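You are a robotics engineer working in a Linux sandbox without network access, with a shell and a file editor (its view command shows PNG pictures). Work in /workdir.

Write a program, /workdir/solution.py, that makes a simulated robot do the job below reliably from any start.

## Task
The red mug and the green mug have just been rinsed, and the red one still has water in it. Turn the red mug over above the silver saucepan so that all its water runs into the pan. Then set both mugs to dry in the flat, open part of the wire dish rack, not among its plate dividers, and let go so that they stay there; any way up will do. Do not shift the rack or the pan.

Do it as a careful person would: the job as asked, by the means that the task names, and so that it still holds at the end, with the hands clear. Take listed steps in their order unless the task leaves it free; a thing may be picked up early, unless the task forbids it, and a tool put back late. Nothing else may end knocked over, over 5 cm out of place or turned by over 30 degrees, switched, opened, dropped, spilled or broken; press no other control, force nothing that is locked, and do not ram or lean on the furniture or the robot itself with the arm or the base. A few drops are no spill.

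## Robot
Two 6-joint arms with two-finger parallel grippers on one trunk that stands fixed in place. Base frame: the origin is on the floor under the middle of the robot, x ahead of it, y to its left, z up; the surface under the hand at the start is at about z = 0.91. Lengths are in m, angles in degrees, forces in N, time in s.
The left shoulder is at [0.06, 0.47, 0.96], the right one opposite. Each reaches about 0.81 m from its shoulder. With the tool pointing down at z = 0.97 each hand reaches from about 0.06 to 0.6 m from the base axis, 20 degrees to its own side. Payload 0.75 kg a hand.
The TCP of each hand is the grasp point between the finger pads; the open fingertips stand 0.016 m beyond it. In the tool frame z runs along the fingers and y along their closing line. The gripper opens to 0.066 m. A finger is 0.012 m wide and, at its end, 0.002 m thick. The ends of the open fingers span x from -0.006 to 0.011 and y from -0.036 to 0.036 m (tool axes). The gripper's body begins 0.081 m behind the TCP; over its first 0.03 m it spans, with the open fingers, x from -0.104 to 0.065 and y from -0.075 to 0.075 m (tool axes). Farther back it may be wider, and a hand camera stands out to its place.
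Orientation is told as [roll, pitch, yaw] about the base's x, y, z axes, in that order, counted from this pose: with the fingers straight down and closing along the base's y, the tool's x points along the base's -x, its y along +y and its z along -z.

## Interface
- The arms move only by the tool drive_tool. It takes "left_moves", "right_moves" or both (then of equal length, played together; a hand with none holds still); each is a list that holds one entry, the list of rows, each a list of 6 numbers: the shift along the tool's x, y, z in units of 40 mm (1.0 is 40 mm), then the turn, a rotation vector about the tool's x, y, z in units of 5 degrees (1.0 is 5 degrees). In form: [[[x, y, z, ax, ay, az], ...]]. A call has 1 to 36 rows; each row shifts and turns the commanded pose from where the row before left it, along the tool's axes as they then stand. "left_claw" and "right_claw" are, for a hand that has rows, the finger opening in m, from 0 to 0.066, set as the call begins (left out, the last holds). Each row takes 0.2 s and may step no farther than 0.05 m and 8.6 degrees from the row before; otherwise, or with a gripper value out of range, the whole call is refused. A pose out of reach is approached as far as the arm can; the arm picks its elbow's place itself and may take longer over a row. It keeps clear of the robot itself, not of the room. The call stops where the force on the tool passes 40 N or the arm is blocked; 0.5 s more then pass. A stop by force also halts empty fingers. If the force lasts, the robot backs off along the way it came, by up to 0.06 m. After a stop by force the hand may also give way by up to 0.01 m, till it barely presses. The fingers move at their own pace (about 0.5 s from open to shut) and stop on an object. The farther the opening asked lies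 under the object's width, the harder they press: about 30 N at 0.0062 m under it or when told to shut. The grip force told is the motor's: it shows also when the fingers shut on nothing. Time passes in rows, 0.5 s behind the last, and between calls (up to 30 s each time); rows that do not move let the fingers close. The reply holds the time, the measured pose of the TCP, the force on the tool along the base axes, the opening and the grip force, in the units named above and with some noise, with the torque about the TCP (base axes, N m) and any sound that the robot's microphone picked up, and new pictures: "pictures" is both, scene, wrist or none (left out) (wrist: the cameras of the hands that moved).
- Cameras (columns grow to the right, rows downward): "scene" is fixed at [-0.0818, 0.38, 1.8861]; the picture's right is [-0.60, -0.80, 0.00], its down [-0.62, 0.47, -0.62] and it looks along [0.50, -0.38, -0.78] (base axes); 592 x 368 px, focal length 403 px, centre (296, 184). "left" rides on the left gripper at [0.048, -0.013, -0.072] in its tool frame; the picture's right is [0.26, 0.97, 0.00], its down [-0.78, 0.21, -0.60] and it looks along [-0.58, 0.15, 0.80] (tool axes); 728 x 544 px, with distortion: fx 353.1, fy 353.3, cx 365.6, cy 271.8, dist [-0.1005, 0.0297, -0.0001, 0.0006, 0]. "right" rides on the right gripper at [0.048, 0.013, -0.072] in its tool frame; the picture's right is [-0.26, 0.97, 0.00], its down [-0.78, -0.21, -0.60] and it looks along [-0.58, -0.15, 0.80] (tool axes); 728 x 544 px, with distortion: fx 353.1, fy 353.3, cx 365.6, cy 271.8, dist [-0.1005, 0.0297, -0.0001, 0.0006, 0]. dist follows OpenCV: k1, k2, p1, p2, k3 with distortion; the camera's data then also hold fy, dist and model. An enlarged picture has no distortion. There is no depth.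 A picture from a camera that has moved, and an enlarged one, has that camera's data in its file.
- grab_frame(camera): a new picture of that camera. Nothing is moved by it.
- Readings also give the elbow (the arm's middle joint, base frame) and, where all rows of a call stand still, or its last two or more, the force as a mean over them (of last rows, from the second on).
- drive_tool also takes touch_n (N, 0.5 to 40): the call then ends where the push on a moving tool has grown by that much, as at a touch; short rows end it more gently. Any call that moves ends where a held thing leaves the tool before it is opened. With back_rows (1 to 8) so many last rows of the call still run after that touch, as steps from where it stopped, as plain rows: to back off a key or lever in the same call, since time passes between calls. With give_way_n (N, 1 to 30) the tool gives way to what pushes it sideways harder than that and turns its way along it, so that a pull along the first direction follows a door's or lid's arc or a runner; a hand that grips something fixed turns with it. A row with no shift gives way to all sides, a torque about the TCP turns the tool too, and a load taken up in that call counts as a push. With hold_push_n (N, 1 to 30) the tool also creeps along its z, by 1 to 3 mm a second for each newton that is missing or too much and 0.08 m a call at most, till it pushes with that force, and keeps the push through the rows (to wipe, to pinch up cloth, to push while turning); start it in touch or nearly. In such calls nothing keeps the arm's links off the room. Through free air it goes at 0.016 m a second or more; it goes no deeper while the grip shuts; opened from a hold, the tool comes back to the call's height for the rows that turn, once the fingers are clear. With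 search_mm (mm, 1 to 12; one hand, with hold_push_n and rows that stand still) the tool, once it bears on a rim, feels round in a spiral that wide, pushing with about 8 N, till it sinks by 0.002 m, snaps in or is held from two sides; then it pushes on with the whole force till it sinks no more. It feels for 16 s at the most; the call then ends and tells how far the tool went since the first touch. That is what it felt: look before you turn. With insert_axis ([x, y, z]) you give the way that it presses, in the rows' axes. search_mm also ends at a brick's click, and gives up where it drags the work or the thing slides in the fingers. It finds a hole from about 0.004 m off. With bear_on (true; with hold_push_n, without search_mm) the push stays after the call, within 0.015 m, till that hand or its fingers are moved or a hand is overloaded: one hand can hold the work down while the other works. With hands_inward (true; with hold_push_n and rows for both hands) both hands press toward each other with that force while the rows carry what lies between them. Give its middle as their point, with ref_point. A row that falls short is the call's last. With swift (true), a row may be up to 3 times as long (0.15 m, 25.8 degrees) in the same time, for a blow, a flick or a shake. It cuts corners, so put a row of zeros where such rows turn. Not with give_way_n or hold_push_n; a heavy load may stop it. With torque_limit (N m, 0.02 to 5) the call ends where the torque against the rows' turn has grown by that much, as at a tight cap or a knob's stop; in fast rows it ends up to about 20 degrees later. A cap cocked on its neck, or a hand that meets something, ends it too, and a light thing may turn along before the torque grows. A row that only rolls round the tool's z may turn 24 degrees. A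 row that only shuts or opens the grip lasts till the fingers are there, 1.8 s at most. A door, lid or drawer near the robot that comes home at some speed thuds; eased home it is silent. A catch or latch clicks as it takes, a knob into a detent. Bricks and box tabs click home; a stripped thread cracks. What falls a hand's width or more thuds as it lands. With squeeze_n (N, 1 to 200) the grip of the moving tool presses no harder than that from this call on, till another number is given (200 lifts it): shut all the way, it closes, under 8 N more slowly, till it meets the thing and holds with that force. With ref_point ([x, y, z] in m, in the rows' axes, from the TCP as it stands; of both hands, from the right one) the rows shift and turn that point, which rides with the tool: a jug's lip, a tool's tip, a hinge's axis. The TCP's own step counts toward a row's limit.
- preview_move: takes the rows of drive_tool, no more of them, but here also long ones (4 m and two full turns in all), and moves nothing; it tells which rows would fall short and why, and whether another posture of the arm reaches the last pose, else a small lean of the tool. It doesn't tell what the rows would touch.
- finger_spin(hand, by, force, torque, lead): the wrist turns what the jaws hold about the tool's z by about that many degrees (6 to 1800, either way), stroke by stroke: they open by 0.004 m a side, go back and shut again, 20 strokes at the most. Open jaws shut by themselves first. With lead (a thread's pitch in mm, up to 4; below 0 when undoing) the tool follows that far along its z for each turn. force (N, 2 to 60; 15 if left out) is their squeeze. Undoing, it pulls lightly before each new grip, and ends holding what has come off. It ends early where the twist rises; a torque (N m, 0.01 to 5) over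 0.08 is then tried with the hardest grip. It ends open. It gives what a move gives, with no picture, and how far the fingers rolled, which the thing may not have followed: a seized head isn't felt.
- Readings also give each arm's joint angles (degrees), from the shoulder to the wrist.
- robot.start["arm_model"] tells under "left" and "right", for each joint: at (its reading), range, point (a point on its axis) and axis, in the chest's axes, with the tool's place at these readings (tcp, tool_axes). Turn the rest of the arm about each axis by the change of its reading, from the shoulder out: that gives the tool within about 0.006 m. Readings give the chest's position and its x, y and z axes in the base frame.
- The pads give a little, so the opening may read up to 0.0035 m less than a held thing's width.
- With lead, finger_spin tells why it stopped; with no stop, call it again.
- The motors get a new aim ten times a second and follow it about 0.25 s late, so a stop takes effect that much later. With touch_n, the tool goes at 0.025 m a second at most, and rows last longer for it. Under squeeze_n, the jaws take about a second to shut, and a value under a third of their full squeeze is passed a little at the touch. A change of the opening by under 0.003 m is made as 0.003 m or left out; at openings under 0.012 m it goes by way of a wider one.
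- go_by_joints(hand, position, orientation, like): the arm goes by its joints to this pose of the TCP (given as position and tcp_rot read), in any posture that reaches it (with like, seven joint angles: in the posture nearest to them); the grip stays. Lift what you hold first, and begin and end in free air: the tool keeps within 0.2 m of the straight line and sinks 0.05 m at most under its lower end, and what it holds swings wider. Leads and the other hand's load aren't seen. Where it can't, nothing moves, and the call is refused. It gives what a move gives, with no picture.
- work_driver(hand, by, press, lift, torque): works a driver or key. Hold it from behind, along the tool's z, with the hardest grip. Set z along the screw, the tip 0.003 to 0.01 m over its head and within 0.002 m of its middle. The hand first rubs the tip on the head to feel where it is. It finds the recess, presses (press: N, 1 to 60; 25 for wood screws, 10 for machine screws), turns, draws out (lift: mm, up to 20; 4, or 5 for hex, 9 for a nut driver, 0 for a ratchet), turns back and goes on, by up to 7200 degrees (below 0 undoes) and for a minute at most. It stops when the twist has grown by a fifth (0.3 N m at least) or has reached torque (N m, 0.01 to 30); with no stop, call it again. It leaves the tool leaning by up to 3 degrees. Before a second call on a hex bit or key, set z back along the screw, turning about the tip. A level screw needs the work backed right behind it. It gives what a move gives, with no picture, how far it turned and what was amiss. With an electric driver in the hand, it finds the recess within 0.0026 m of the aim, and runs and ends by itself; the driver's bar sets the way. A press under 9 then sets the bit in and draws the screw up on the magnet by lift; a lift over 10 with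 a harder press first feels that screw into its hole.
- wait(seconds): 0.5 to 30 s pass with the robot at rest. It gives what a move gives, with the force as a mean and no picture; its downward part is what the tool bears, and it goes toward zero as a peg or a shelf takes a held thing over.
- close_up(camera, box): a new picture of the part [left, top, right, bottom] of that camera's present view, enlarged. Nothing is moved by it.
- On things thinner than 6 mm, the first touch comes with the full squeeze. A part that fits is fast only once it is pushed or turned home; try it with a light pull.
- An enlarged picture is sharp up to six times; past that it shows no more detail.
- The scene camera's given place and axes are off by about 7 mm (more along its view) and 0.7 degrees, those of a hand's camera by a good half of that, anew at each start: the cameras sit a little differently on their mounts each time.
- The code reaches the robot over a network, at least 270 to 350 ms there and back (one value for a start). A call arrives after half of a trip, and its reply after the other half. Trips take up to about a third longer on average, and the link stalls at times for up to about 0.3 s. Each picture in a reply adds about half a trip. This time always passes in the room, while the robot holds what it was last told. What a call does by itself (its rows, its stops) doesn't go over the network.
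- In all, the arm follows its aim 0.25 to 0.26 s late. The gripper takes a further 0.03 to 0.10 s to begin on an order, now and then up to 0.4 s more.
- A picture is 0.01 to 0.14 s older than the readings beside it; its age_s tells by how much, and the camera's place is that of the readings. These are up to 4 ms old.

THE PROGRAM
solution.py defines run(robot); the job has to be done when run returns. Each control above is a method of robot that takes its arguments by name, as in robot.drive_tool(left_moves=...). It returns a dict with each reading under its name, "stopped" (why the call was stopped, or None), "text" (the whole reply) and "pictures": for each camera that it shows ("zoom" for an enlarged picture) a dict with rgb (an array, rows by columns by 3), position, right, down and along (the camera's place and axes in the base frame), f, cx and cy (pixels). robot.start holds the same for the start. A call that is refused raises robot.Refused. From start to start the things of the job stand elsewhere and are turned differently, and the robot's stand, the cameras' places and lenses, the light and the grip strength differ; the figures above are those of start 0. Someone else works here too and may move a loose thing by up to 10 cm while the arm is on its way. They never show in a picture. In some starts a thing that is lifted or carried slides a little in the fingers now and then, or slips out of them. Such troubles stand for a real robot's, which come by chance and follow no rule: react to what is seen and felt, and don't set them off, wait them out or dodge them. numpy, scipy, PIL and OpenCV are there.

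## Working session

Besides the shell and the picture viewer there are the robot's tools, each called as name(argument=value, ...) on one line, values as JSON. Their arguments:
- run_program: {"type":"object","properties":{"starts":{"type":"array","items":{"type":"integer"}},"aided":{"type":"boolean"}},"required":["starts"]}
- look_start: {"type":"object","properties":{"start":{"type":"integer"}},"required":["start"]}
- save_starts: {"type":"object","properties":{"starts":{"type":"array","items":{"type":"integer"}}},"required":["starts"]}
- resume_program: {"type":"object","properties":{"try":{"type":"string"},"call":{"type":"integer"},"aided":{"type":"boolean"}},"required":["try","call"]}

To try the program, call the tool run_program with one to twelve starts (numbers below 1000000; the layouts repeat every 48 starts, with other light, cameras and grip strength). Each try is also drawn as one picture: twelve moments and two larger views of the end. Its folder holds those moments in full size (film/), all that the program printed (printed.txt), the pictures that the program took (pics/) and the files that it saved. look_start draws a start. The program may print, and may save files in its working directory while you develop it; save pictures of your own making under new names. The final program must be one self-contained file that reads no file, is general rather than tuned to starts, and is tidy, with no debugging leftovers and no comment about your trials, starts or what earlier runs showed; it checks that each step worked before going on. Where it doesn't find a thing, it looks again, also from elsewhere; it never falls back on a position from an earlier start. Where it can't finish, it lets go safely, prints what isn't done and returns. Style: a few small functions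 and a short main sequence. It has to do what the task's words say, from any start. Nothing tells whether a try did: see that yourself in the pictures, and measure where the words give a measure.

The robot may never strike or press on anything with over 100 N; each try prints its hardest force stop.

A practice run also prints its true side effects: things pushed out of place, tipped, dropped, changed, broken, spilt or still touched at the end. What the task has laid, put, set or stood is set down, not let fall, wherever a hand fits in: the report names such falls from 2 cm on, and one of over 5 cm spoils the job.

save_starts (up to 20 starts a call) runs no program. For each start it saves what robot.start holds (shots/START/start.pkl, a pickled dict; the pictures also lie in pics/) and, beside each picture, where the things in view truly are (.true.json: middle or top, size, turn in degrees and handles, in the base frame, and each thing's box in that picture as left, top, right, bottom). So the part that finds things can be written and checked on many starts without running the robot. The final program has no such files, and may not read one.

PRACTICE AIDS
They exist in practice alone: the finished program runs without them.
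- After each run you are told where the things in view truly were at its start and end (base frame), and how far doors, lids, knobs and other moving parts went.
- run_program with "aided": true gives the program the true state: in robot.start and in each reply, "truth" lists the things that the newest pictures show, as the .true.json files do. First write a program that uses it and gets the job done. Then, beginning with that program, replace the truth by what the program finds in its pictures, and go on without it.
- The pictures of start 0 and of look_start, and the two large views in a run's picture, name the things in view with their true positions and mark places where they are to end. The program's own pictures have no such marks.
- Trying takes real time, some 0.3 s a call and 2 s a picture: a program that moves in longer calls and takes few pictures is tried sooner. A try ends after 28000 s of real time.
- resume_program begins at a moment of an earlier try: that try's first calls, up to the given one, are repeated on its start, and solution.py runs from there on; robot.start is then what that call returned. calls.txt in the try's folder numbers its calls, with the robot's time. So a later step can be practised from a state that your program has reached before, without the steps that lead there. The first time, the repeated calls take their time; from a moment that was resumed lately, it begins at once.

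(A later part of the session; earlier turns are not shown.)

run_program(starts=[1224,1225,1226,1227,1228,1229,1230,1231,1232,1233,1234,1235], aided=true)

```text
start 1224: the program ran to its end; ended at 441 s after 163 calls; force stops 0; side effects: none; picture: runs/038_start1224/film.png
truly, at the start (base frame, m): mug middle [0.369, -0.007, 0.957], turned 81.0 degrees; saucepan middle [0.622, -0.227, 0.977], turned 15.0 degrees; dish rack top [0.537, 0.15, 0.934], turned -90.0 degrees; mug middle [0.353, 0.186, 0.957], turned -154.0 degrees; tumbler middle [0.55, -0.425, 0.956], turned -90.0 degrees; mug middle [0.56, -0.56, 0.957], turned -120.0 degrees; mug middle [0.38, -0.818, 0.957], turned -90.0 degrees; teapot lid middle [0.6, -0.774, 1.039], turned -90.0 degrees; measuring jug middle [0.71, -0.51, 0.982], turned -110.0 degrees
truly, at the end (base frame, m): mug middle [0.553, 0.141, 0.981], turned -31.0 degrees; saucepan middle [0.622, -0.227, 0.977], turned 15.0 degrees; mug middle [0.563, 0.265, 0.981], turned -92.0 degrees; mug middle [0.38, -0.818, 0.957], turned -90.0 degrees

start 1225: the program ran to its end; ended at 421 s after 152 calls; force stops 0; side effects: none; picture: runs/038_start1225/film.png
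truly, at the start (base frame, m): mug middle [0.344, 0.0, 0.957], turned -151.0 degrees; saucepan middle [0.43, -0.178, 0.977], turned 175.0 degrees; dish rack top [0.586, 0.198, 0.934], turned -94.0 degrees; mug middle [0.352, 0.251, 0.957], turned 110.0 degrees; tumbler middle [0.6, -0.425, 0.956], turned -90.0 degrees; mug middle [0.61, -0.56, 0.957], turned -120.0 degrees; mug middle [0.43, -0.818, 0.957], turned -90.0 degrees
truly, at the end (base frame, m): mug middle [0.59, 0.17, 0.981], turned -87.0 degrees; saucepan middle [0.43, -0.178, 0.977], turned 175.0 degrees; mug middle [0.608, 0.328, 0.981], turned 45.0 degrees; mug middle [0.43, -0.818, 0.957], turned -90.0 degrees

start 1226: the program ran to its end; ended at 412 s after 152 calls; force stops 0; side effects: none; picture: runs/038_start1226/film.png
truly, at the start (base frame, m): mug middle [0.404, -0.108, 0.957], turned -172.0 degrees; saucepan middle [0.708, -0.244, 0.977], turned 1.0 degrees; dish rack top [0.587, 0.15, 0.934], turned -90.0 degrees; mug middle [0.383, 0.243, 0.957], turned -61.0 degrees; tumbler middle [0.6, -0.425, 0.956], turned -90.0 degrees; mug middle [0.61, -0.56, 0.957], turned -120.0 degrees; mug middle [0.43, -0.818, 0.957], turned -90.0 degrees
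truly, at the end (base frame, m): mug middle [0.57, 0.1, 0.981], turned -112.0 degrees; saucepan middle [0.708, -0.244, 0.977], turned 1.0 degrees; dish rack top [0.587, 0.15, 0.934], turned -90.0 degrees; mug middle [0.592, 0.247, 0.981], turned -40.0 degrees; mug middle [0.43, -0.818, 0.957], turned -90.0 degrees

start 1227: the program ran to its end; ended at 380 s after 147 calls; force stops 0; side effects: none; picture: runs/038_start1227/film.png
truly, at the start (base frame, m): mug middle [0.323, 0.026, 0.957], turned 16.0 degrees; saucepan middle [0.64, -0.191, 0.977], turned -1.0 degrees; mug middle [0.378, 0.177, 0.957], turned -69.0 degrees; mug middle [0.56, -0.51, 0.957], turned -120.0 degrees; tumbler middle [0.55, -0.375, 0.956], turned -90.0 degrees; mug middle [0.38, -0.768, 0.957], turned -90.0 degrees; teapot lid middle [0.6, -0.724, 1.039], turned -90.0 degrees; crockery cupboard drawer middle [0.49, -0.545, 0.785], slid to 0.0 (shut 0.0, open 0.487); teapot middle [0.6, -0.72, 0.969], turned -90.0 degrees
truly, at the end (base frame, m): mug middle [0.549, 0.155, 0.981], turned 35.0 degrees; saucepan middle [0.64, -0.191, 0.977], turned -1.0 degrees; mug middle [0.564, 0.27, 0.981], turned -55.0 degrees; mug middle [0.38, -0.768, 0.957], turned -90.0 degrees
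truly, parts that move: crockery cupboard drawer slides from 0 (shut) to 487 (open) mm: 0 at the start, 0 to 0 on the way, 0 at the end; spray bottle trigger turns from 0 (shut) to 20 (open) degrees: -0 at the start, -0 to -0 on the way, -0 at the end; kettle switch turns from 0 (shut) to 14 (open) degrees: 0 at the start, 0 to 0 on the way, 0 at the end; kettle lid turns from 0 (shut) to 82 (open) degrees: -0 at the start, -0 to -0 on the way, -0 at the end

start 1228: the program ran to its end; ended at 439 s after 161 calls; force stops 0; side effects: none; picture: runs/038_start1228/film.png
truly, at the start (base frame, m): mug middle [0.455, -0.124, 0.957], turned -63.0 degrees; saucepan middle [0.702, -0.25, 0.977], turned 0.0 degrees; dish rack top [0.648, 0.114, 0.934], turned -93.0 degrees; mug middle [0.377, 0.17, 0.957], turned 80.0 degrees; tumbler middle [0.65, -0.475, 0.956], turned -90.0 degrees; mug middle [0.66, -0.61, 0.957], turned -120.0 degrees
truly, at the end (base frame, m): mug middle [0.658, 0.125, 0.981], turned 45.0 degrees; saucepan middle [0.702, -0.25, 0.977], turned 0.0 degrees; mug middle [0.66, 0.248, 0.981], turned 53.0 degrees

start 1229: the program ran to its end; ended at 440 s after 161 calls; force stops 0; side effects: none; picture: runs/038_start1229/film.png
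truly, at the start (base frame, m): mug middle [0.401, -0.129, 0.957], turned -24.0 degrees; saucepan middle [0.742, -0.273, 0.977], turned -22.0 degrees; dish rack top [0.637, 0.1, 0.934], turned -90.0 degrees; mug middle [0.415, 0.2, 0.957], turned 118.0 degrees; tumbler middle [0.65, -0.475, 0.956], turned -90.0 degrees; mug middle [0.66, -0.61, 0.957], turned -120.0 degrees
truly, at the end (base frame, m): mug middle [0.653, 0.083, 0.981], turned 69.0 degrees; saucepan middle [0.742, -0.273, 0.977], turned -22.0 degrees; dish rack top [0.637, 0.1, 0.934], turned -90.0 degrees; mug middle [0.636, 0.201, 0.981], turned -133.0 degrees

start 1230: the program ran to its end; ended at 404 s after 147 calls; force stops 0; side effects: none; picture: runs/038_start1230/film.png
truly, at the start (base frame, m): mug middle [0.282, -0.099, 0.957], turned 98.0 degrees; saucepan middle [0.676, -0.267, 0.977], turned -3.0 degrees; dish rack top [0.537, 0.15, 0.934], turned -90.0 degrees; mug middle [0.333, 0.217, 0.957], turned -57.0 degrees; tumbler middle [0.55, -0.425, 0.956], turned -90.0 degrees; mug middle [0.56, -0.56, 0.957], turned -120.0 degrees; mug middle [0.38, -0.818, 0.957], turned -90.0 degrees; teapot lid middle [0.6, -0.774, 1.039], turned -90.0 degrees
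truly, at the end (base frame, m): mug middle [0.54, 0.133, 0.981], turned 106.0 degrees; saucepan middle [0.676, -0.267, 0.977], turned -3.0 degrees; dish rack top [0.537, 0.15, 0.934], turned -90.0 degrees; mug middle [0.55, 0.242, 0.981], turned -64.0 degrees; mug middle [0.38, -0.818, 0.957], turned -90.0 degrees

start 1231: the program ran to its end; ended at 436 s after 163 calls; force stops 0; side effects: none; picture: runs/038_start1231/film.png
truly, at the start (base frame, m): mug middle [0.305, 0.125, 0.957], turned -122.0 degrees; saucepan middle [0.449, -0.163, 0.977], turned 163.0 degrees; dish rack top [0.537, 0.2, 0.934], turned -90.0 degrees; mug middle [0.37, 0.29, 0.957], turned -134.0 degrees; mug middle [0.56, -0.51, 0.957], turned -120.0 degrees; tumbler middle [0.55, -0.375, 0.956], turned -90.0 degrees; mug middle [0.38, -0.768, 0.957], turned -90.0 degrees; teapot lid middle [0.6, -0.724, 1.039], turned -90.0 degrees; teapot middle [0.6, -0.72, 0.969], turned -90.0 degrees
truly, at the end (base frame, m): mug middle [0.553, 0.153, 0.981], turned -76.0 degrees; saucepan middle [0.449, -0.163, 0.977], turned 163.0 degrees; mug middle [0.556, 0.301, 0.981], turned -89.0 degrees; mug middle [0.38, -0.768, 0.957], turned -90.0 degrees

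start 1232: the program ran to its end; ended at 411 s after 148 calls; force stops 0; side effects: none; picture: runs/038_start1232/film.png
truly, at the start (base frame, m): mug middle [0.333, 0.044, 0.957], turned 65.0 degrees; saucepan middle [0.407, -0.226, 0.977], turned 174.0 degrees; dish rack top [0.537, 0.15, 0.934], turned -90.0 degrees; mug middle [0.389, 0.299, 0.957], turned 77.0 degrees; tumbler middle [0.55, -0.425, 0.956], turned -90.0 degrees; mug middle [0.56, -0.56, 0.957], turned -120.0 degrees; mug middle [0.38, -0.818, 0.957], turned -90.0 degrees; teapot lid middle [0.6, -0.774, 1.039], turned -90.0 degrees
truly, at the end (base frame, m): mug middle [0.55, 0.163, 0.981], turned 58.0 degrees; saucepan middle [0.407, -0.226, 0.977], turned 174.0 degrees; dish rack top [0.537, 0.15, 0.934], turned -90.0 degrees; mug middle [0.551, 0.294, 0.981], turned 27.0 degrees; mug middle [0.38, -0.818, 0.957], turned -90.0 degrees
truly, parts that move: kettle switch turns from 0 (shut) to 14 (open) degrees: 0 at the start, 0 to 0 on the way, 0 at the end

start 1233: the program ran to its end; ended at 378 s after 141 calls; force stops 0; side effects: none; picture: runs/038_start1233/film.png
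truly, at the start (base frame, m): mug middle [0.3, -0.044, 0.957], turned -12.0 degrees; saucepan middle [0.602, -0.15, 0.977], turned 0.0 degrees; dish rack top [0.537, 0.2, 0.934], turned -90.0 degrees; mug middle [0.294, 0.292, 0.957], turned 179.0 degrees; mug middle [0.56, -0.51, 0.957], turned -120.0 degrees; tumbler middle [0.55, -0.375, 0.956], turned -90.0 degrees; mug middle [0.38, -0.768, 0.957], turned -90.0 degrees; teapot lid middle [0.6, -0.724, 1.039], turned -90.0 degrees; teapot middle [0.6, -0.72, 0.969], turned -90.0 degrees
truly, at the end (base frame, m): mug middle [0.548, 0.132, 0.981], turned -34.0 degrees; saucepan middle [0.602, -0.15, 0.977], turned 0.0 degrees; mug middle [0.543, 0.27, 0.981], turned -81.0 degrees; mug middle [0.38, -0.768, 0.957], turned -90.0 degrees
truly, parts that move: kettle lid turns from 0 (shut) to 82 (open) degrees: -0 at the start, -0 to -0 on the way, -0 at the end

start 1234: the program ran to its end; ended at 290 s after 104 calls; force stops 0; side effects: none; picture: runs/038_start1234/film.png
truly, at the start (base frame, m): mug middle [0.291, -0.088, 0.957], turned 126.0 degrees; saucepan middle [0.605, -0.199, 0.977], turned 13.0 degrees; dish rack top [0.537, 0.15, 0.934], turned -90.0 degrees; mug middle [0.375, 0.192, 0.957], turned -106.0 degrees; tumbler middle [0.55, -0.425, 0.956], turned -90.0 degrees; mug middle [0.56, -0.56, 0.957], turned -120.0 degrees; mug middle [0.38, -0.818, 0.957], turned -90.0 degrees; teapot lid middle [0.6, -0.774, 1.039], turned -90.0 degrees
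truly, at the end (base frame, m): mug middle [0.536, 0.026, 0.981], turned 78.0 degrees; saucepan middle [0.605, -0.199, 0.977], turned 13.0 degrees; dish rack top [0.537, 0.15, 0.934], turned -90.0 degrees; mug middle [0.545, 0.225, 0.981], turned -62.0 degrees; mug middle [0.38, -0.818, 0.957], turned -90.0 degrees
truly, parts that move: spray bottle trigger turns from 0 (shut) to 20 (open) degrees: -0 at the start, -0 to -0 on the way, -0 at the end; kettle switch turns from 0 (shut) to 14 (open) degrees: 0 at the start, 0 to 0 on the way, 0 at the end; kettle lid turns from 0 (shut) to 82 (open) degrees: -0 at the start, -0 to -0 on the way, -0 at the end

start 1235: the program ran to its end; ended at 557 s after 211 calls; force stops 0; side effects: none; picture: runs/038_start1235/film.png
truly, at the start (base frame, m): mug middle [0.422, -0.056, 0.957], turned 95.0 degrees; saucepan middle [0.689, -0.248, 0.977], turned 13.0 degrees; dish rack top [0.739, 0.149, 0.934], turned 92.0 degrees; mug middle [0.396, 0.234, 0.957], turned -29.0 degrees; tumbler middle [0.6, -0.475, 0.956], turned -90.0 degrees; mug middle [0.61, -0.61, 0.957], turned -120.0 degrees
truly, at the end (base frame, m): mug middle [0.724, 0.117, 0.981], turned -67.0 degrees; saucepan middle [0.689, -0.248, 0.977], turned 13.0 degrees; dish rack top [0.739, 0.149, 0.934], turned 92.0 degrees; mug middle [0.715, 0.259, 0.981], turned -71.0 degrees; mug middle [0.43, -0.868, 0.957], turned -90.0 degrees
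truly, parts that move: soap dispenser pump slides from 0 (shut) to 13 (open) mm: -0 at the start, -0 to -0 on the way, -0 at the end
```

```bash
cd /workdir; grep -E "Setback|Not done|SOUND|STOP" runs/038_*/out.txt | cut -c6-200 | head -40; grep -h "END cpu" runs/038_*/out.txt | xargs
```

```text
038_start1224/out.txt:[87 254] Setback: the green mug has been moved
038_start1225/out.txt:[76 231] Setback: the green mug has been moved
038_start1226/out.txt:[111 310] Setback: the red mug has been moved
038_start1228/out.txt:[116 329] Setback: the red mug has been moved
038_start1229/out.txt:[114 326] Setback: the red mug has been moved
038_start1230/out.txt:[75 231] Setback: the green mug has been moved
038_start1231/out.txt:[96 271] STOP stopped in row 13 (left hand): the held thing left the tool; the commanded pose is now the measured one []
038_start1231/out.txt:[96 271] Setback: the mug is not in the fingers
038_start1232/out.txt:[74 230] Setback: the green mug has been moved
038_start1235/out.txt:[44 131] Setback: the mug slid to the fingertips and was put back
038_start1235/out.txt:[167 452] Setback: a mug is not yet in the flat part of the rack
[163 434] END cpu 102 [152 412] END cpu 94 [152 402] END cpu 96 [147 372] END cpu 90 [161 429] END cpu 95 [161 430] END cpu 95 [147 395] END cpu 91 [163 428] END cpu 108 [148 404] END cpu 93 [141 371] END cpu 85 [104 280] END cpu 68 [211 548] END cpu 116
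```

run_program(starts=[1236,1237,1238,1239,1240,1241,1242,1243,1244,1245,1246,1247], aided=true)

```text
start 1236: the program ran to its end; ended at 395 s after 147 calls; force stops 0; side effects: none; picture: runs/039_start1236/film.png
truly, at the start (base frame, m): mug middle [0.369, 0.044, 0.957], turned -96.0 degrees; saucepan middle [0.47, -0.176, 0.977], turned 159.0 degrees; dish rack top [0.684, 0.22, 0.934], turned 92.0 degrees; mug middle [0.365, 0.222, 0.957], turned 82.0 degrees; tumbler middle [0.6, -0.425, 0.956], turned -90.0 degrees; mug middle [0.61, -0.56, 0.957], turned -120.0 degrees; mug middle [0.43, -0.818, 0.957], turned -90.0 degrees; dish rack middle [0.601, 0.218, 0.973], turned 92.0 degrees
truly, at the end (base frame, m): mug middle [0.676, 0.191, 0.981], turned -79.0 degrees; saucepan middle [0.47, -0.176, 0.977], turned 159.0 degrees; mug middle [0.675, 0.365, 0.981], turned 29.0 degrees; mug middle [0.43, -0.818, 0.957], turned -90.0 degrees
truly, parts that move: soap dispenser pump slides from 0 (shut) to 13 (open) mm: -0 at the start, -0 to -0 on the way, -0 at the end

start 1237: the program ran to its end; ended at 328 s after 117 calls; force stops 0; side effects: none; picture: runs/039_start1237/film.png
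truly, at the start (base frame, m): mug middle [0.343, -0.09, 0.957], turned 161.0 degrees; saucepan middle [0.563, -0.295, 0.977], turned 168.0 degrees; dish rack top [0.536, 0.098, 0.934], turned -93.0 degrees; mug middle [0.358, 0.23, 0.957], turned 157.0 degrees; tumbler middle [0.55, -0.475, 0.956], turned -90.0 degrees; mug middle [0.56, -0.61, 0.957], turned -120.0 degrees; mug middle [0.38, -0.868, 0.957], turned -90.0 degrees
truly, at the end (base frame, m): mug middle [0.535, -0.04, 0.981], turned -167.0 degrees; saucepan middle [0.563, -0.295, 0.977], turned 168.0 degrees; dish rack top [0.536, 0.098, 0.934], turned -93.0 degrees; mug middle [0.552, 0.199, 0.981], turned -125.0 degrees; mug middle [0.38, -0.868, 0.957], turned -90.0 degrees
truly, parts that move: spray bottle trigger turns from 0 (shut) to 20 (open) degrees: -0 at the start, -0 to -0 on the way, -0 at the end

start 1238: the program ran to its end; ended at 1966 s after 506 calls; force stops 0; side effects: none; picture: runs/039_start1238/film.png
truly, at the start (base frame, m): mug middle [0.483, 0.018, 0.957], turned -110.0 degrees; saucepan middle [0.561, -0.252, 0.977], turned -175.0 degrees; dish rack top [0.687, 0.15, 0.934], turned -90.0 degrees; mug middle [0.465, 0.242, 0.957], turned -112.0 degrees
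truly, at the end (base frame, m): mug middle [0.699, 0.112, 0.981], turned -67.0 degrees; saucepan middle [0.561, -0.252, 0.977], turned -175.0 degrees; mug middle [0.694, 0.244, 0.981], turned -38.0 degrees
truly, parts that move: dishwasher program dial turns from 0 (shut) to 240 (open) degrees: 0 at the start, 0 to 0 on the way, 0 at the end; crockery cupboard drawer slides from 0 (shut) to 487 (open) mm: 0 at the start, 0 to 0 on the way, 0 at the end

start 1239: the program ran to its end; ended at 383 s after 142 calls; force stops 0; side effects: none; picture: runs/039_start1239/film.png
truly, at the start (base frame, m): mug middle [0.372, -0.161, 0.957], turned -83.0 degrees; saucepan middle [0.652, -0.25, 0.977], turned 0.0 degrees; dish rack top [0.587, 0.1, 0.934], turned -90.0 degrees; mug middle [0.336, 0.019, 0.957], turned 103.0 degrees; tumbler middle [0.6, -0.475, 0.956], turned -90.0 degrees; mug middle [0.61, -0.61, 0.957], turned -120.0 degrees
truly, at the end (base frame, m): mug middle [0.571, 0.054, 0.981], turned -103.0 degrees; saucepan middle [0.652, -0.25, 0.977], turned 0.0 degrees; dish rack top [0.587, 0.1, 0.934], turned -90.0 degrees; mug middle [0.592, 0.208, 0.981], turned -132.0 degrees; mug middle [0.43, -0.868, 0.957], turned -90.0 degrees

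start 1240: the program ran to its end; ended at 315 s after 113 calls; force stops 0; side effects: none; picture: runs/039_start1240/film.png
truly, at the start (base frame, m): mug middle [0.331, -0.078, 0.957], turned -47.0 degrees; saucepan middle [0.514, -0.298, 0.977], turned -11.0 degrees; dish rack top [0.552, 0.064, 0.934], turned -87.0 degrees; mug middle [0.312, 0.133, 0.957], turned -143.0 degrees; tumbler middle [0.55, -0.475, 0.956], turned -90.0 degrees; mug middle [0.56, -0.61, 0.957], turned -120.0 degrees; mug middle [0.38, -0.868, 0.957], turned -90.0 degrees
truly, at the end (base frame, m): mug middle [0.55, -0.068, 0.981], turned -120.0 degrees; saucepan middle [0.514, -0.298, 0.977], turned -11.0 degrees; dish rack top [0.552, 0.064, 0.934], turned -87.0 degrees; mug middle [0.561, 0.152, 0.981], turned -60.0 degrees; mug middle [0.38, -0.868, 0.957], turned -90.0 degrees

start 1241: the program ran to its end; ended at 384 s after 145 calls; force stops 0; side effects: none; picture: runs/039_start1241/film.png
truly, at the start (base frame, m): mug middle [0.339, 0.074, 0.957], turned 19.0 degrees; saucepan middle [0.646, -0.195, 0.977], turned 10.0 degrees; dish rack top [0.685, 0.211, 0.934], turned 88.0 degrees; mug middle [0.316, 0.224, 0.957], turned 96.0 degrees; mug middle [0.56, -0.51, 0.957], turned -120.0 degrees; tumbler middle [0.55, -0.375, 0.956], turned -90.0 degrees; mug middle [0.38, -0.768, 0.957], turned -90.0 degrees; teapot lid middle [0.6, -0.724, 1.039], turned -90.0 degrees; teapot middle [0.6, -0.72, 0.969], turned -90.0 degrees; dish rack middle [0.602, 0.214, 0.973], turned 88.0 degrees; measuring jug middle [0.71, -0.46, 0.982], turned -110.0 degrees
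truly, at the end (base frame, m): mug middle [0.68, 0.216, 0.981], turned 11.0 degrees; saucepan middle [0.646, -0.195, 0.977], turned 10.0 degrees; dish rack top [0.685, 0.211, 0.934], turned 88.0 degrees; mug middle [0.644, 0.339, 0.981], turned -102.0 degrees; mug middle [0.38, -0.768, 0.957], turned -90.0 degrees
truly, parts that move: soap dispenser pump slides from 0 (shut) to 13 (open) mm: -0 at the start, -0 to -0 on the way, -0 at the end

start 1242: the program ran to its end; ended at 409 s after 152 calls; force stops 0; side effects: none; picture: runs/039_start1242/film.png
truly, at the start (base frame, m): mug middle [0.334, 0.062, 0.957], turned -139.0 degrees; saucepan middle [0.577, -0.16, 0.977], turned 3.0 degrees; dish rack top [0.537, 0.2, 0.934], turned -90.0 degrees; mug middle [0.294, 0.19, 0.957], turned 177.0 degrees; mug middle [0.56, -0.51, 0.957], turned -120.0 degrees; tumbler middle [0.55, -0.375, 0.956], turned -90.0 degrees; mug middle [0.38, -0.768, 0.957], turned -90.0 degrees; teapot lid middle [0.6, -0.724, 1.039], turned -90.0 degrees; teapot middle [0.6, -0.72, 0.969], turned -90.0 degrees; measuring jug middle [0.71, -0.46, 0.982], turned -110.0 degrees
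truly, at the end (base frame, m): mug middle [0.544, 0.138, 0.981], turned -135.0 degrees; saucepan middle [0.577, -0.16, 0.977], turned 3.0 degrees; mug middle [0.548, 0.284, 0.981], turned -102.0 degrees; mug middle [0.38, -0.768, 0.957], turned -90.0 degrees

start 1243: the program ran to its end; ended at 410 s after 151 calls; force stops 0; side effects: none; picture: runs/039_start1243/film.png
truly, at the start (base frame, m): mug middle [0.343, 0.094, 0.957], turned -12.0 degrees; saucepan middle [0.684, -0.185, 0.977], turned 6.0 degrees; dish rack top [0.751, 0.184, 0.934], turned 97.0 degrees; mug middle [0.364, 0.252, 0.957], turned -48.0 degrees; tumbler middle [0.6, -0.425, 0.956], turned -90.0 degrees; mug middle [0.61, -0.56, 0.957], turned -120.0 degrees; mug middle [0.43, -0.818, 0.957], turned -90.0 degrees
truly, at the end (base frame, m): mug middle [0.744, 0.166, 0.981], turned -38.0 degrees; saucepan middle [0.684, -0.185, 0.977], turned 6.0 degrees; mug middle [0.721, 0.296, 0.981], turned -64.0 degrees; mug middle [0.43, -0.818, 0.957], turned -90.0 degrees
truly, parts that move: crockery cupboard drawer slides from 0 (shut) to 487 (open) mm: 0 at the start, 0 to 0 on the way, 0 at the end; soap dispenser pump slides from 0 (shut) to 13 (open) mm: -0 at the start, -0 to -0 on the way, -0 at the end

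start 1244: the program ran to its end; ended at 403 s after 153 calls; force stops 0; side effects: none; picture: runs/039_start1244/film.png
truly, at the start (base frame, m): mug middle [0.351, -0.101, 0.957], turned 134.0 degrees; saucepan middle [0.664, -0.207, 0.977], turned 7.0 degrees; dish rack top [0.746, 0.172, 0.934], turned 88.0 degrees; mug middle [0.38, 0.184, 0.957], turned -72.0 degrees; tumbler middle [0.6, -0.425, 0.956], turned -90.0 degrees; mug middle [0.61, -0.56, 0.957], turned -120.0 degrees; mug middle [0.43, -0.818, 0.957], turned -90.0 degrees
truly, at the end (base frame, m): mug middle [0.752, 0.18, 0.981], turned 1.0 degrees; saucepan middle [0.664, -0.207, 0.977], turned 7.0 degrees; mug middle [0.757, 0.295, 0.981], turned 32.0 degrees; mug middle [0.43, -0.818, 0.957], turned -90.0 degrees
truly, parts that move: crockery cupboard drawer slides from 0 (shut) to 487 (open) mm: 0 at the start, 0 to 0 on the way, 0 at the end; spray bottle trigger turns from 0 (shut) to 20 (open) degrees: -0 at the start, -0 to -0 on the way, -0 at the end

start 1245: the program ran to its end; ended at 407 s after 152 calls; force stops 0; side effects: none; picture: runs/039_start1245/film.png
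truly, at the start (base frame, m): mug middle [0.383, 0.036, 0.957], turned 171.0 degrees; saucepan middle [0.623, -0.292, 0.977], turned 179.0 degrees; dish rack top [0.587, 0.05, 0.934], turned -90.0 degrees; mug middle [0.385, 0.202, 0.957], turned 37.0 degrees; tumbler middle [0.6, -0.525, 0.956], turned -90.0 degrees; mug middle [0.61, -0.66, 0.957], turned -120.0 degrees
truly, at the end (base frame, m): mug middle [0.578, 0.034, 0.981], turned -125.0 degrees; saucepan middle [0.623, -0.292, 0.977], turned 179.0 degrees; mug middle [0.596, 0.183, 0.981], turned -30.0 degrees; mug middle [0.43, -0.918, 0.957], turned -90.0 degrees

start 1246: the program ran to its end; ended at 657 s after 259 calls; force stops 21, the hardest at 40 N; side effects: none; picture: runs/039_start1246/film.png
truly, at the start (base frame, m): mug middle [0.421, -0.084, 0.957], turned -158.0 degrees; saucepan middle [0.632, -0.255, 0.977], turned 177.0 degrees; dish rack top [0.637, 0.1, 0.934], turned -90.0 degrees; mug middle [0.375, 0.266, 0.957], turned 91.0 degrees; tumbler middle [0.65, -0.475, 0.956], turned -90.0 degrees; mug middle [0.66, -0.61, 0.957], turned -120.0 degrees
truly, at the end (base frame, m): mug middle [0.638, 0.076, 0.981], turned -91.0 degrees; saucepan middle [0.632, -0.255, 0.977], turned 177.0 degrees; mug middle [0.648, 0.234, 0.981], turned 38.0 degrees

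start 1247: the program ran to its end; ended at 398 s after 144 calls; force stops 0; side effects: none; picture: runs/039_start1247/film.png
truly, at the start (base frame, m): mug middle [0.373, -0.146, 0.957], turned -37.0 degrees; saucepan middle [0.681, -0.214, 0.977], turned -4.0 degrees; dish rack top [0.601, 0.219, 0.934], turned -93.0 degrees; mug middle [0.34, 0.27, 0.957], turned 14.0 degrees; tumbler middle [0.6, -0.425, 0.956], turned -90.0 degrees; mug middle [0.61, -0.56, 0.957], turned -120.0 degrees; mug middle [0.43, -0.818, 0.957], turned -90.0 degrees
truly, at the end (base frame, m): mug middle [0.593, 0.233, 0.981], turned 121.0 degrees; saucepan middle [0.681, -0.214, 0.977], turned -4.0 degrees; mug middle [0.622, 0.348, 0.981], turned -51.0 degrees; mug middle [0.43, -0.818, 0.957], turned -90.0 degrees
truly, parts that move: crockery cupboard drawer slides from 0 (shut) to 487 (open) mm: 0 at the start, 0 to 0 on the way, 0 at the end; soap dispenser pump slides from 0 (shut) to 13 (open) mm: -0 at the start, -0 to -0 on the way, -0 at the end
```

```bash
cd /workdir; grep -E "Setback|Not done|SOUND" runs/039_*/out.txt | cut -c6-160 | head -70; grep -v -E "locate (dish|sauce)" runs/039_start1238/out.txt | cut -c1-200 | sed -n 5,75p
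```

```text
039_start1237/out.txt:[82 238] Setback: the green mug has been moved
039_start1238/out.txt:[175 509] Setback: the dish rack is not to be seen
039_start1238/out.txt:[201 625] Setback: the dish rack is not to be seen
039_start1238/out.txt:[226 737] Setback: the dish rack is not to be seen
039_start1238/out.txt:[251 848] Setback: the dish rack is not to be seen
039_start1238/out.txt:[277 963] Setback: the dish rack is not to be seen
039_start1238/out.txt:[303 1073] Setback: the dish rack is not to be seen
039_start1238/out.txt:[328 1183] Setback: the dish rack is not to be seen
039_start1238/out.txt:[353 1287] Setback: the dish rack is not to be seen
039_start1238/out.txt:[379 1402] Setback: the dish rack is not to be seen
039_start1238/out.txt:[405 1516] Setback: the dish rack is not to be seen
039_start1238/out.txt:[430 1626] Setback: the dish rack is not to be seen
039_start1238/out.txt:[455 1735] Setback: the dish rack is not to be seen
039_start1238/out.txt:[480 1844] Setback: the dish rack is not to be seen
039_start1238/out.txt:[505 1954] Setback: the dish rack is not to be seen
039_start1238/out.txt:[506 1966] Not done: stand both mugs in the flat part of the rack
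039_start1242/out.txt:[77 233] Setback: the green mug has been moved
039_start1246/out.txt:[63 177] Setback: stopped in row 4 (right hand): the force on the tool passed its limit at 40 N (the readings are from after the stop
039_start1246/out.txt:[93 242] Setback: pouring needs another grasp
039_start1246/out.txt:[158 418] Setback: the green mug has been moved
[21 79] locate red mug 0.11 (0.485 0.028 0.910 h-111 t0) T(0.489 0.036 0.909 h-110 t0) tilt0 m=(105, 175)
[24 93] locate red mug 0.12 (0.497 0.019 0.910 h-113 t0) T(0.489 0.036 0.909 h-110 t0) tilt0 m=(75, 177)
[24 93] plan [1.4 2.5 1.6 3.3 1.1 0.6 2.6 4.1 9.5] [  0.61  -0.01  35.     0.    15.72  96.85  16.6  132.04  37.46   0.07] 1.29
[24 93] == pick_up right
[27 103]   confirm [ 6.  -3.1  0.2] (0.496 0.024 0.910 h-113 t3) m=(86, 162)
[30 108]   confirm [-2.4  3.6 -1.8] (0.494 0.028 0.909 h-113 t3) m=(68, 142)
[32 110]   confirm [-2.7  2.7 -0.8] (0.492 0.030 0.908 h-113 t4) m=(66, 142)
[39 123]   grasp slid 12.4 tip(lean 35 t 7.7 r -36.0 z 74.0) tip(lean 31 t 3.7 r -42.0 z 70.2) w 0.0063 (0.488 0.038 1.079 h-115 t21) T(0.477 0.031 1.071 h-113 t0) tilt17 m=(59, 129)
[39 123] plan [1.4 2.5 2.  2.9] [ 98.01  12.74 134.72  43.83   0.08] 1.03
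[45 133] locate green mug 0.11 (0.463 0.252 0.910 h-109 t0) T(0.472 0.260 0.909 h-112 t0) tilt0 m=(167, 182)
[46 133]   grasp slid 4.4 tip(lean 31 t 3.7 r -42.0 z 70.2) tip(lean 33 t 5.3 r -42.2 z 68.5) w 0.0063 (0.588 -0.323 1.066 h178 t2) T(0.580 -0.313 1.063 h-178 t0) tilt7 m=(62, 138)
[46 133] == pour right
[53 163]   grasp slid 15.3 tip(lean 33 t 5.3 r -42.2 z 68.5) tip(lean 29 t -1.1 r -41.8 z 72.1) w 0.0062 (0.669 -0.279 1.271 h176 t136) T[0.643, -0.264, 1.244] yaw174.0 tilt135 mine [ 0.633 -0.251  1.
[56 173] plan [ 0.2  0.1 -1.4  2.9] [ 0.13 -0.01 12.54  0.02 15.   25.02] 2.08
[56 173] plan [10.   5.9  1.2  2.7] [ 0.47  0.02 -1.41  0.    1.29 18.28] 0.31
[61 182] locate green mug 0.11 (0.463 0.252 0.910 h-109 t0) T(0.472 0.260 0.909 h-112 t0) tilt0 m=(166, 181)
[62 182]   grasp slid 14.4 tip(lean 29 t -1.1 r -41.8 z 72.1) tip(lean 23 t -1.4 r -43.1 z 69.4) w 0.0053 (0.479 0.023 1.081 h-125 t25) T(0.463 0.016 1.065 h-126 t0) tilt18 m=(68, 148)
[62 182] plan [10.2  7.2  1.2  2.7] [  0.46   0.02 -22.67   0.     3.45  19.88] 0.39
[66 193] locate green mug 0.11 (0.463 0.252 0.910 h-109 t0) T(0.472 0.260 0.909 h-112 t0) tilt0 m=(166, 181)
[67 193]   grasp slid 7.2 tip(lean 23 t -1.4 r -43.1 z 69.4) tip(lean 26 t 0.5 r -43.6 z 72.4) w 0.0053 (0.462 0.016 1.075 h-143 t17) T(0.450 0.011 1.065 h-142 t0) tilt14 m=(68, 152)
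[67 193] == put_down right
[73 210]   lowered [0.8 0.3 1. ] [1.3 0.  8.6] [4.5, 7.4, 11.6] (0.465 0.019 0.914 h-144 t5)
[78 228] locate red mug 0.11 (0.450 0.015 0.910 h-142 t0) T(0.456 0.023 0.909 h-143 t0) tilt0 m=(145, 176)
[79 228] locate green mug 0.11 (0.463 0.252 0.910 h-109 t0) T(0.472 0.260 0.909 h-112 t0) tilt0 m=(166, 181)
[81 238] locate green mug 0.12 (0.464 0.255 0.910 h-111 t0) T(0.472 0.260 0.909 h-112 t0) tilt0 m=(139, 171)
[81 238] plan [ 1.4  1.3  1.   2.7  6.   2.5  2.6  2.7 11.6] [-48.85   0.41  28.79   0.    11.15  -0.1   -0.01  19.95   0.     2.84  18.69] 0.89
[81 238] == pick_up left
[83 249]   confirm [2.  6.1 0.2] (0.463 0.260 0.910 h-111 t2) m=(123, 155)
[86 254]   confirm [ 1.1 -1.  -0.2] (0.463 0.258 0.910 h-111 t2) m=(102, 147)
[88 256]   confirm [ 0.7 -0.8 -0.3] (0.464 0.256 0.910 h-111 t2) m=(79, 146)
[92 265]   grasp slid 10.5 tip(lean 29 t 6.3 r 36.0 z 71.5) tip(lean 26 t 15.3 r 38.7 z 69.2) w 0.0052 (0.458 0.264 1.055 h-126 t10) T(0.459 0.272 1.056 h-128 t0) tilt11 m=(65, 130)
[92 265] plan [1.4 1.2 1.  2.7] [-0.1  -0.01 27.35  0.    6.02 20.03] 0.91
[98 277] locate red mug 0.11 (0.450 0.015 0.910 h-142 t0) T(0.456 0.023 0.909 h-143 t0) tilt0 m=(144, 177)
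[99 277]   grasp slid 1.7 tip(lean 26 t 15.3 r 38.7 z 69.2) tip(lean 26 t 15.3 r 39.8 z 68.5) w 0.0052 (0.674 0.242 1.075 h-42 t20) T(0.664 0.261 1.080 h-45 t0) tilt20 m=(56, 118)
[99 277] == put_down left
[106 295]   lowered [ 1.   0.4 -2. ] [ 0.4 -1.3  4. ] [22.8, -9.2, 16.1] (0.678 0.241 0.937 h-41 t7)
[111 311] locate green mug 0.11 (0.672 0.251 0.934 h-37 t0) T(0.679 0.256 0.933 h-38 t0) tilt0 m=(168, 184)
[112 311] locate red mug 0.11 (0.450 0.015 0.910 h-142 t0) T(0.456 0.023 0.909 h-143 t0) tilt0 m=(146, 177)
[115 326] locate red mug 0.12 (0.448 0.024 0.910 h-146 t0) T(0.456 0.023 0.909 h-143 t0) tilt0 m=(82, 170)
[115 326] plan [ 1.6  0.7  0.8  2.7  8.5  1.8  2.7  4.1 13.8] [-23.64   0.64  35.     0.    18.9    0.04  -0.    24.81   0.    10.81  26.04] 1.72
[115 326] == pick_up left
[118 336]   confirm [-0.6  9.3 -1. ] (0.450 0.024 0.909 h-142 t1) m=(45, 135)
[120 340]   confirm [ 0.6 -1.6 -0.5] (0.450 0.023 0.908 h-146 t0) m=(56, 143)
[124 344]   confirm [ 0.8 -1.7 -0.9] (0.450 0.021 0.908 h-146 t1) m=(50, 140)
[131 358]   grasp slid 19.5 tip(lean 35 t 7.7 r 36.0 z 74.0) tip(lean 43 t 14.0 r 34.6 z 80.0) w 0.0056 (0.450 0.037 1.042 h-149 t11) T(0.438 0.041 1.058 h-157 t0) tilt19 m=(37, 144)
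[131 358] plan [1.3 0.7 0.8 2.7] [ 0.03 -0.01 29.48  0.    3.7  17.35] 1.21
[136 367] locate green mug 0.11 (0.672 0.251 0.934 h-37 t0) T(0.679 0.256 0.933 h-38 t0) tilt0 m=(170, 187)
[137 367]   grasp slid 2.6 tip(lean 43 t 14.0 r 34.6 z 80.0) tip(lean 42 t 15.3 r 36.5 z 79.3) w 0.0055 (0.675 0.117 1.076 h-83 t18) T(0.665 0.134 1.097 h-90 t0) tilt31 m=(39, 136)
[137 367] == put_down left
[147 389]   lowered [  2.    1.9 -11.8] [1.9 0.1 4.5] [20.3, -11.8, 14.4] (0.682 0.118 0.926 h-79 t6)
[152 406] locate red mug 0.11 (0.687 0.124 0.934 h-65 t0) T(0.692 0.129 0.933 h-67 t0) tilt0 m=(163, 182)
[175 509] Setback: the dish rack is not to be seen
[177 521] locate green mug 0.11 (0.672 0.251 0.934 h-37 t0) T(0.679 0.256 0.933 h-38 t0) tilt0 m=(169, 186)
[178 521] locate red mug 0.11 (0.687 0.124 0.934 h-65 t0) T(0.692 0.129 0.933 h-67 t0) tilt0 m=(164, 182)
[201 625] Setback: the dish rack is not to be seen
[203 637] locate green mug 0.11 (0.672 0.251 0.934 h-37 t0) T(0.679 0.256 0.933 h-38 t0) tilt0 m=(168, 187)
[204 637] locate red mug 0.11 (0.687 0.124 0.934 h-65 t0) T(0.692 0.129 0.933 h-67 t0) tilt0 m=(165, 182)
[226 737] Setback: the dish rack is not to be seen
[228 748] locate green mug 0.11 (0.672 0.251 0.934 h-37 t0) T(0.679 0.256 0.933 h-38 t0) tilt0 m=(169, 187)
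[229 748] locate red mug 0.11 (0.687 0.124 0.934 h-65 t0) T(0.692 0.129 0.933 h-67 t0) tilt0 m=(164, 182)
[251 848] Setback: the dish rack is not to be seen
[253 860] locate green mug 0.11 (0.672 0.251 0.934 h-37 t0) T(0.679 0.256 0.933 h-38 t0) tilt0 m=(168, 187)
[254 860] locate red mug 0.11 (0.687 0.124 0.934 h-65 t0) T(0.692 0.129 0.933 h-67 t0) tilt0 m=(164, 182)
[277 963] Setback: the dish rack is not to be seen
[279 974] locate green mug 0.11 (0.672 0.251 0.934 h-37 t0) T(0.679 0.256 0.933 h-38 t0) tilt0 m=(168, 186)
[280 974] locate red mug 0.11 (0.687 0.124 0.934 h-65 t0) T(0.692 0.129 0.933 h-67 t0) tilt0 m=(164, 182)
[303 1073] Setback: the dish rack is not to be seen
[305 1085] locate green mug 0.11 (0.672 0.251 0.934 h-37 t0) T(0.679 0.256 0.933 h-38 t0) tilt0 m=(169, 187)
[306 1085] locate red mug 0.11 (0.687 0.124 0.934 h-65 t0) T(0.692 0.129 0.933 h-67 t0) tilt0 m=(164, 182)
[328 1183] Setback: the dish rack is not to be seen
[330 1194] locate green mug 0.11 (0.672 0.251 0.934 h-37 t0) T(0.679 0.256 0.933 h-38 t0) tilt0 m=(169, 187)
```

```bash
cd /workdir; grep -v -E "locate (dish|sauce|green)|confirm" runs/039_start1246/out.txt | cut -c1-170 | sed -n 4,75p
```

```text
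[21 80] locate red mug 0.11 (0.414 -0.098 0.910 h-160 t0) T(0.439 -0.077 0.909 h-158 t0) tilt0 m=(96, 171)
[24 92] locate red mug 0.12 (0.417 -0.074 0.910 h-152 t0) T(0.439 -0.077 0.909 h-158 t0) tilt0 m=(73, 158)
[24 92] plan [ 1.   2.4  1.6  1.6  3.2  2.1  2.7  2.3 10.3] [ -1.98  -0.59  34.76   0.     4.24 111.02   7.28 143.63  49.2    0.14] 1.37
[24 92] == pick_up right
[40 126]   grasp slid 15.9 tip(lean 35 t 7.6 r -36.0 z 73.9) tip(lean 27 t 12.6 r -35.7 z 63.1) w 0.007 (0.416 -0.091 1.064 h-140 t13) T(0.430 -0.083 1.062 h-148 t0) tilt
[40 126] plan [0.4 2.  1.7 1.6] [119.43  20.72 150.    60.     0.15] 1.37
[46 134]   grasp slid 7.8 tip(lean 27 t 12.6 r -35.7 z 63.1) tip(lean 23 t 10.5 r -36.2 z 63.4) w 0.0061 (0.594 -0.364 1.064 h160 t4) T(0.610 -0.350 1.065 h149 t0) tilt1 
[46 134] == pour right
[47 144] STOP stopped in row 8 (right hand): the force on the tool passed its limit at 40 N (the readings are from after the stop); the commanded pose is now the measured
[48 146] STOP stopped in row 6 (right hand): the force on the tool passed its limit at 40 N (the readings are from after the stop); the commanded pose is now the measured
[50 151] STOP stopped in row 8 (right hand): the force on the tool passed its limit at 40 N (the readings are from after the stop); the commanded pose is now the measured
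[51 152] STOP stopped in row 1 (right hand): the force on the tool passed its limit at 40 N (the readings are from after the stop); the commanded pose is now the measured
[52 154] STOP stopped in row 4 (right hand): the force on the tool passed its limit at 40 N (the readings are from after the stop); the commanded pose is now the measured
[53 157] STOP stopped in row 9 (right hand): the force on the tool passed its limit at 40 N (the readings are from after the stop); the commanded pose is now the measured
[54 158] STOP stopped in row 2 (right hand): the force on the tool passed its limit at 40 N (the readings are from after the stop); the commanded pose is now the measured
[56 161] STOP stopped in row 4 (right hand): the force on the tool passed its limit at 40 N (the readings are from after the stop); the commanded pose is now the measured
[57 163] STOP stopped in row 4 (right hand): the force on the tool passed its limit at 40 N (the readings are from after the stop); the commanded pose is now the measured
[58 166] STOP stopped in row 9 (right hand): the force on the tool passed its limit at 40 N (the readings are from after the stop); the commanded pose is now the measured
[59 168] STOP stopped in row 4 (right hand): the force on the tool passed its limit at 40 N (the readings are from after the stop); the commanded pose is now the measured
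[60 169] STOP stopped in row 4 (right hand): the force on the tool passed its limit at 40 N (the readings are from after the stop); the commanded pose is now the measured
[61 171] STOP stopped in row 4 (right hand): the force on the tool passed its limit at 40 N (the readings are from after the stop); the commanded pose is now the measured
[63 177] Setback: stopped in row 4 (right hand): the force on the tool passed its limit at 40 N (the readings are from after the stop); the commanded pose is now the meas
[63 177] plan [-0.6  1.5  1.8  1.6] [117.58  38.87 150.    60.     0.15] 1.48
[63 177] plan [6.6 4.5 1.7 2.7] [  0.43  -0.05 -27.56   0.     0.    16.86] 0.11
[64 183] STOP stopped in row 15 (right hand): the force on the tool passed its limit at 40 N (the readings are from after the stop); the commanded pose is now the measure
[65 185] STOP stopped in row 4 (right hand): the force on the tool passed its limit at 40 N (the readings are from after the stop); the commanded pose is now the measured
[66 187] STOP stopped in row 3 (right hand): the force on the tool passed its limit at 40 N (the readings are from after the stop); the commanded pose is now the measured
[67 189] STOP stopped in row 3 (right hand): the force on the tool passed its limit at 40 N (the readings are from after the stop); the commanded pose is now the measured
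[73 192]   grasp slid 13.1 tip(lean 23 t 10.5 r -36.2 z 63.4) tip(lean 15 t 6.2 r -36.6 z 62.2) w 0.005 (0.447 -0.041 1.081 h-172 t24) T(0.461 -0.043 1.075 h176 t0) tilt2
[73 192] plan [7.2 4.7 1.5 2.7] [  0.43  -0.06 -32.59   0.     0.    18.85] 0.14
[80 206]   grasp slid 4.8 tip(lean 15 t 6.2 r -36.6 z 62.2) tip(lean 16 t 6.4 r -37.0 z 66.4) w 0.005 (0.427 -0.055 1.079 h-176 t19) T(0.446 -0.058 1.077 h172 t0) tilt15 
[80 206] == put_down right
[88 226]   lowered [ 0.9  0.4 -6.9] [2.4 0.2 8.7] [11.8, 15.0, 17.8] (0.430 -0.054 0.903 h-174 t1)
[93 242] locate red mug 0.11 (0.429 -0.067 0.910 h172 t0) T(0.454 -0.046 0.909 h172 t0) tilt0 m=(93, 172)
[93 242] Setback: pouring needs another grasp
[94 242] locate red mug 0.11 (0.429 -0.066 0.910 h172 t0) T(0.454 -0.046 0.909 h172 t0) tilt0 m=(91, 172)
[97 257] locate red mug 0.12 (0.432 -0.043 0.910 h178 t0) T(0.454 -0.046 0.909 h172 t0) tilt0 m=(72, 166)
[97 257] plan [1.1 2.4 1.6 1.6 3.3 1.5 2.7 4.5 8.3] [-32.7   -0.79  35.     0.     3.42 114.83   5.81 140.92  48.2    0.14] 1.53
[97 257] == pick_up right
[113 291]   grasp slid 12.5 tip(lean 35 t 7.7 r -36.0 z 74.0) tip(lean 31 t 15.0 r -36.7 z 66.7) w 0.0068 (0.414 -0.061 1.065 h-170 t9) T(0.437 -0.056 1.067 h-180 t0) til
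[113 291] plan [0.8 2.2 1.8 1.6] [120.28   4.2  150.    60.     0.15] 1.30
[119 301]   grasp slid 3.5 tip(lean 31 t 15.0 r -36.7 z 66.7) tip(lean 30 t 13.2 r -37.4 z 65.9) w 0.0068 (0.590 -0.364 1.065 h161 t1) T(0.610 -0.352 1.067 h153 t0) tilt5
[119 301] == pour right
[126 331]   grasp slid 16.1 tip(lean 30 t 13.2 r -37.4 z 65.9) tip(lean 23 t 5.2 r -36.1 z 67.5) w 0.0058 (0.724 -0.310 1.284 h-142 t136) T[0.708, -0.295, 1.272] yaw-139.
[129 340] STOP stopped in row 3 (right hand): the force on the tool passed its limit at 40 N (the readings are from after the stop); the commanded pose is now the measure
[130 341] STOP stopped in row 4 (right hand): the force on the tool passed its limit at 40 N (the readings are from after the stop); the commanded pose is now the measure
[131 343] STOP stopped in row 3 (right hand): the force on the tool passed its limit at 40 N (the readings are from after the stop); the commanded pose is now the measure
[132 345] plan [ 0.1  0.3 -0.8  2.9] [ 0.14 -0.01 24.43  0.04 15.   24.23] 1.92
[132 345] plan [11.1  6.4  1.4  2.7] [ 0.39  0.01 -6.21  0.    0.   18.26] 0.29
[133 350] STOP stopped in row 12 (right hand): the force on the tool passed its limit at 40 N (the readings are from after the stop); the commanded pose is now the measur
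[139 355]   grasp slid 8.5 tip(lean 23 t 5.2 r -36.1 z 67.5) tip(lean 20 t 7.3 r -37.3 z 65.6) w 0.005 (0.398 0.005 1.073 h-147 t21) T(0.411 0.006 1.065 h-158 t0) tilt14 
[139 355] == put_down right
[146 373]   lowered [ 0.6 -0.1  0.5] [ 6.8 -0.6  6.1] [17.8, 20.7, 16.6] (0.390 0.006 0.911 h-147 t0)
[151 391] locate red mug 0.11 (0.385 -0.005 0.910 h-161 t0) T(0.410 0.014 0.909 h-160 t0) tilt0 m=(94, 174)
[154 402] plan [ 1.2  1.4  1.4  2.7  6.   1.8  2.6  4.3 17.8] [91.05 -0.7  26.9   0.    6.37 -0.14 -0.01 13.62  0.    3.49 18.13] 0.87
[154 402] == pick_up left
[158 418] Setback: the green mug has been moved
[162 436] plan [1.4 1.  1.2 2.7 7.3 1.3 2.6 1.7 7.6] [78.4  -0.34 28.01  0.02  2.78 -0.13 -0.01  3.25  0.    0.   17.98] 0.92
[162 436] == pick_up left
[178 473]   grasp slid 7.6 tip(lean 28 t 6.2 r -36.0 z 71.2) tip(lean 26 t 8.2 r -34.2 z 72.1) w 0.0046 (0.366 0.161 1.056 h96 t10) T(0.377 0.169 1.047 h91 t0) tilt5 m=(8
[178 473] plan [1.6 1.3 1.1 2.7] [-0.13 -0.01  5.83  0.    2.03 16.48] 0.86
[185 484] locate red mug 0.11 (0.385 -0.005 0.910 h-161 t0) T(0.410 0.014 0.909 h-160 t0) tilt0 m=(95, 174)
[186 484]   grasp slid 2.6 tip(lean 26 t 8.2 r -34.2 z 72.1) tip(lean 27 t 7.9 r -34.7 z 70.2) w 0.0046 (0.616 0.212 1.079 h42 t16) T(0.621 0.233 1.080 h39 t0) tilt19 m=(
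[186 484] == put_down left
[195 506]   lowered [-0.9 -4.3  1.1] [ 2.8 -6.3  8.6] [21.4, -12.9, 20.6] (0.618 0.206 0.937 h41 t4)
[201 522] locate red mug 0.11 (0.385 -0.005 0.910 h-162 t0) T(0.410 0.014 0.909 h-160 t0) tilt0 m=(95, 174)
[204 537] locate red mug 0.12 (0.394 0.016 0.910 h-164 t0) T(0.410 0.014 0.909 h-160 t0) tilt0 m=(87, 179)
[204 537] plan [ 1.8  0.9  1.1  2.8  7.3  2.5  2.7  4.4 13.9] [-6.31  0.27 32.57  0.   15.18  0.02 -0.   30.61  0.    9.57 23.45] 1.72
[204 537] == pick_up left
[219 569]   grasp slid 10.4 tip(lean 33 t 7.2 r 36.0 z 73.0) tip(lean 31 t 10.9 r 39.1 z 70.4) w 0.0062 (0.384 0.005 1.050 h-172 t13) T(0.395 0.025 1.056 h-170 t0) tilt15
[219 569] plan [1.4 0.8 0.9 2.7] [ 0.02 -0.   31.01  0.   11.7  29.18] 1.60
[227 580]   grasp slid 13.5 tip(lean 31 t 10.9 r 39.1 z 70.4) tip(lean 23 t 10.3 r 38.9 z 64.4) w 0.0056 (0.629 0.071 1.086 h-111 t34) T(0.622 0.100 1.080 h-110 t0) tilt3
```

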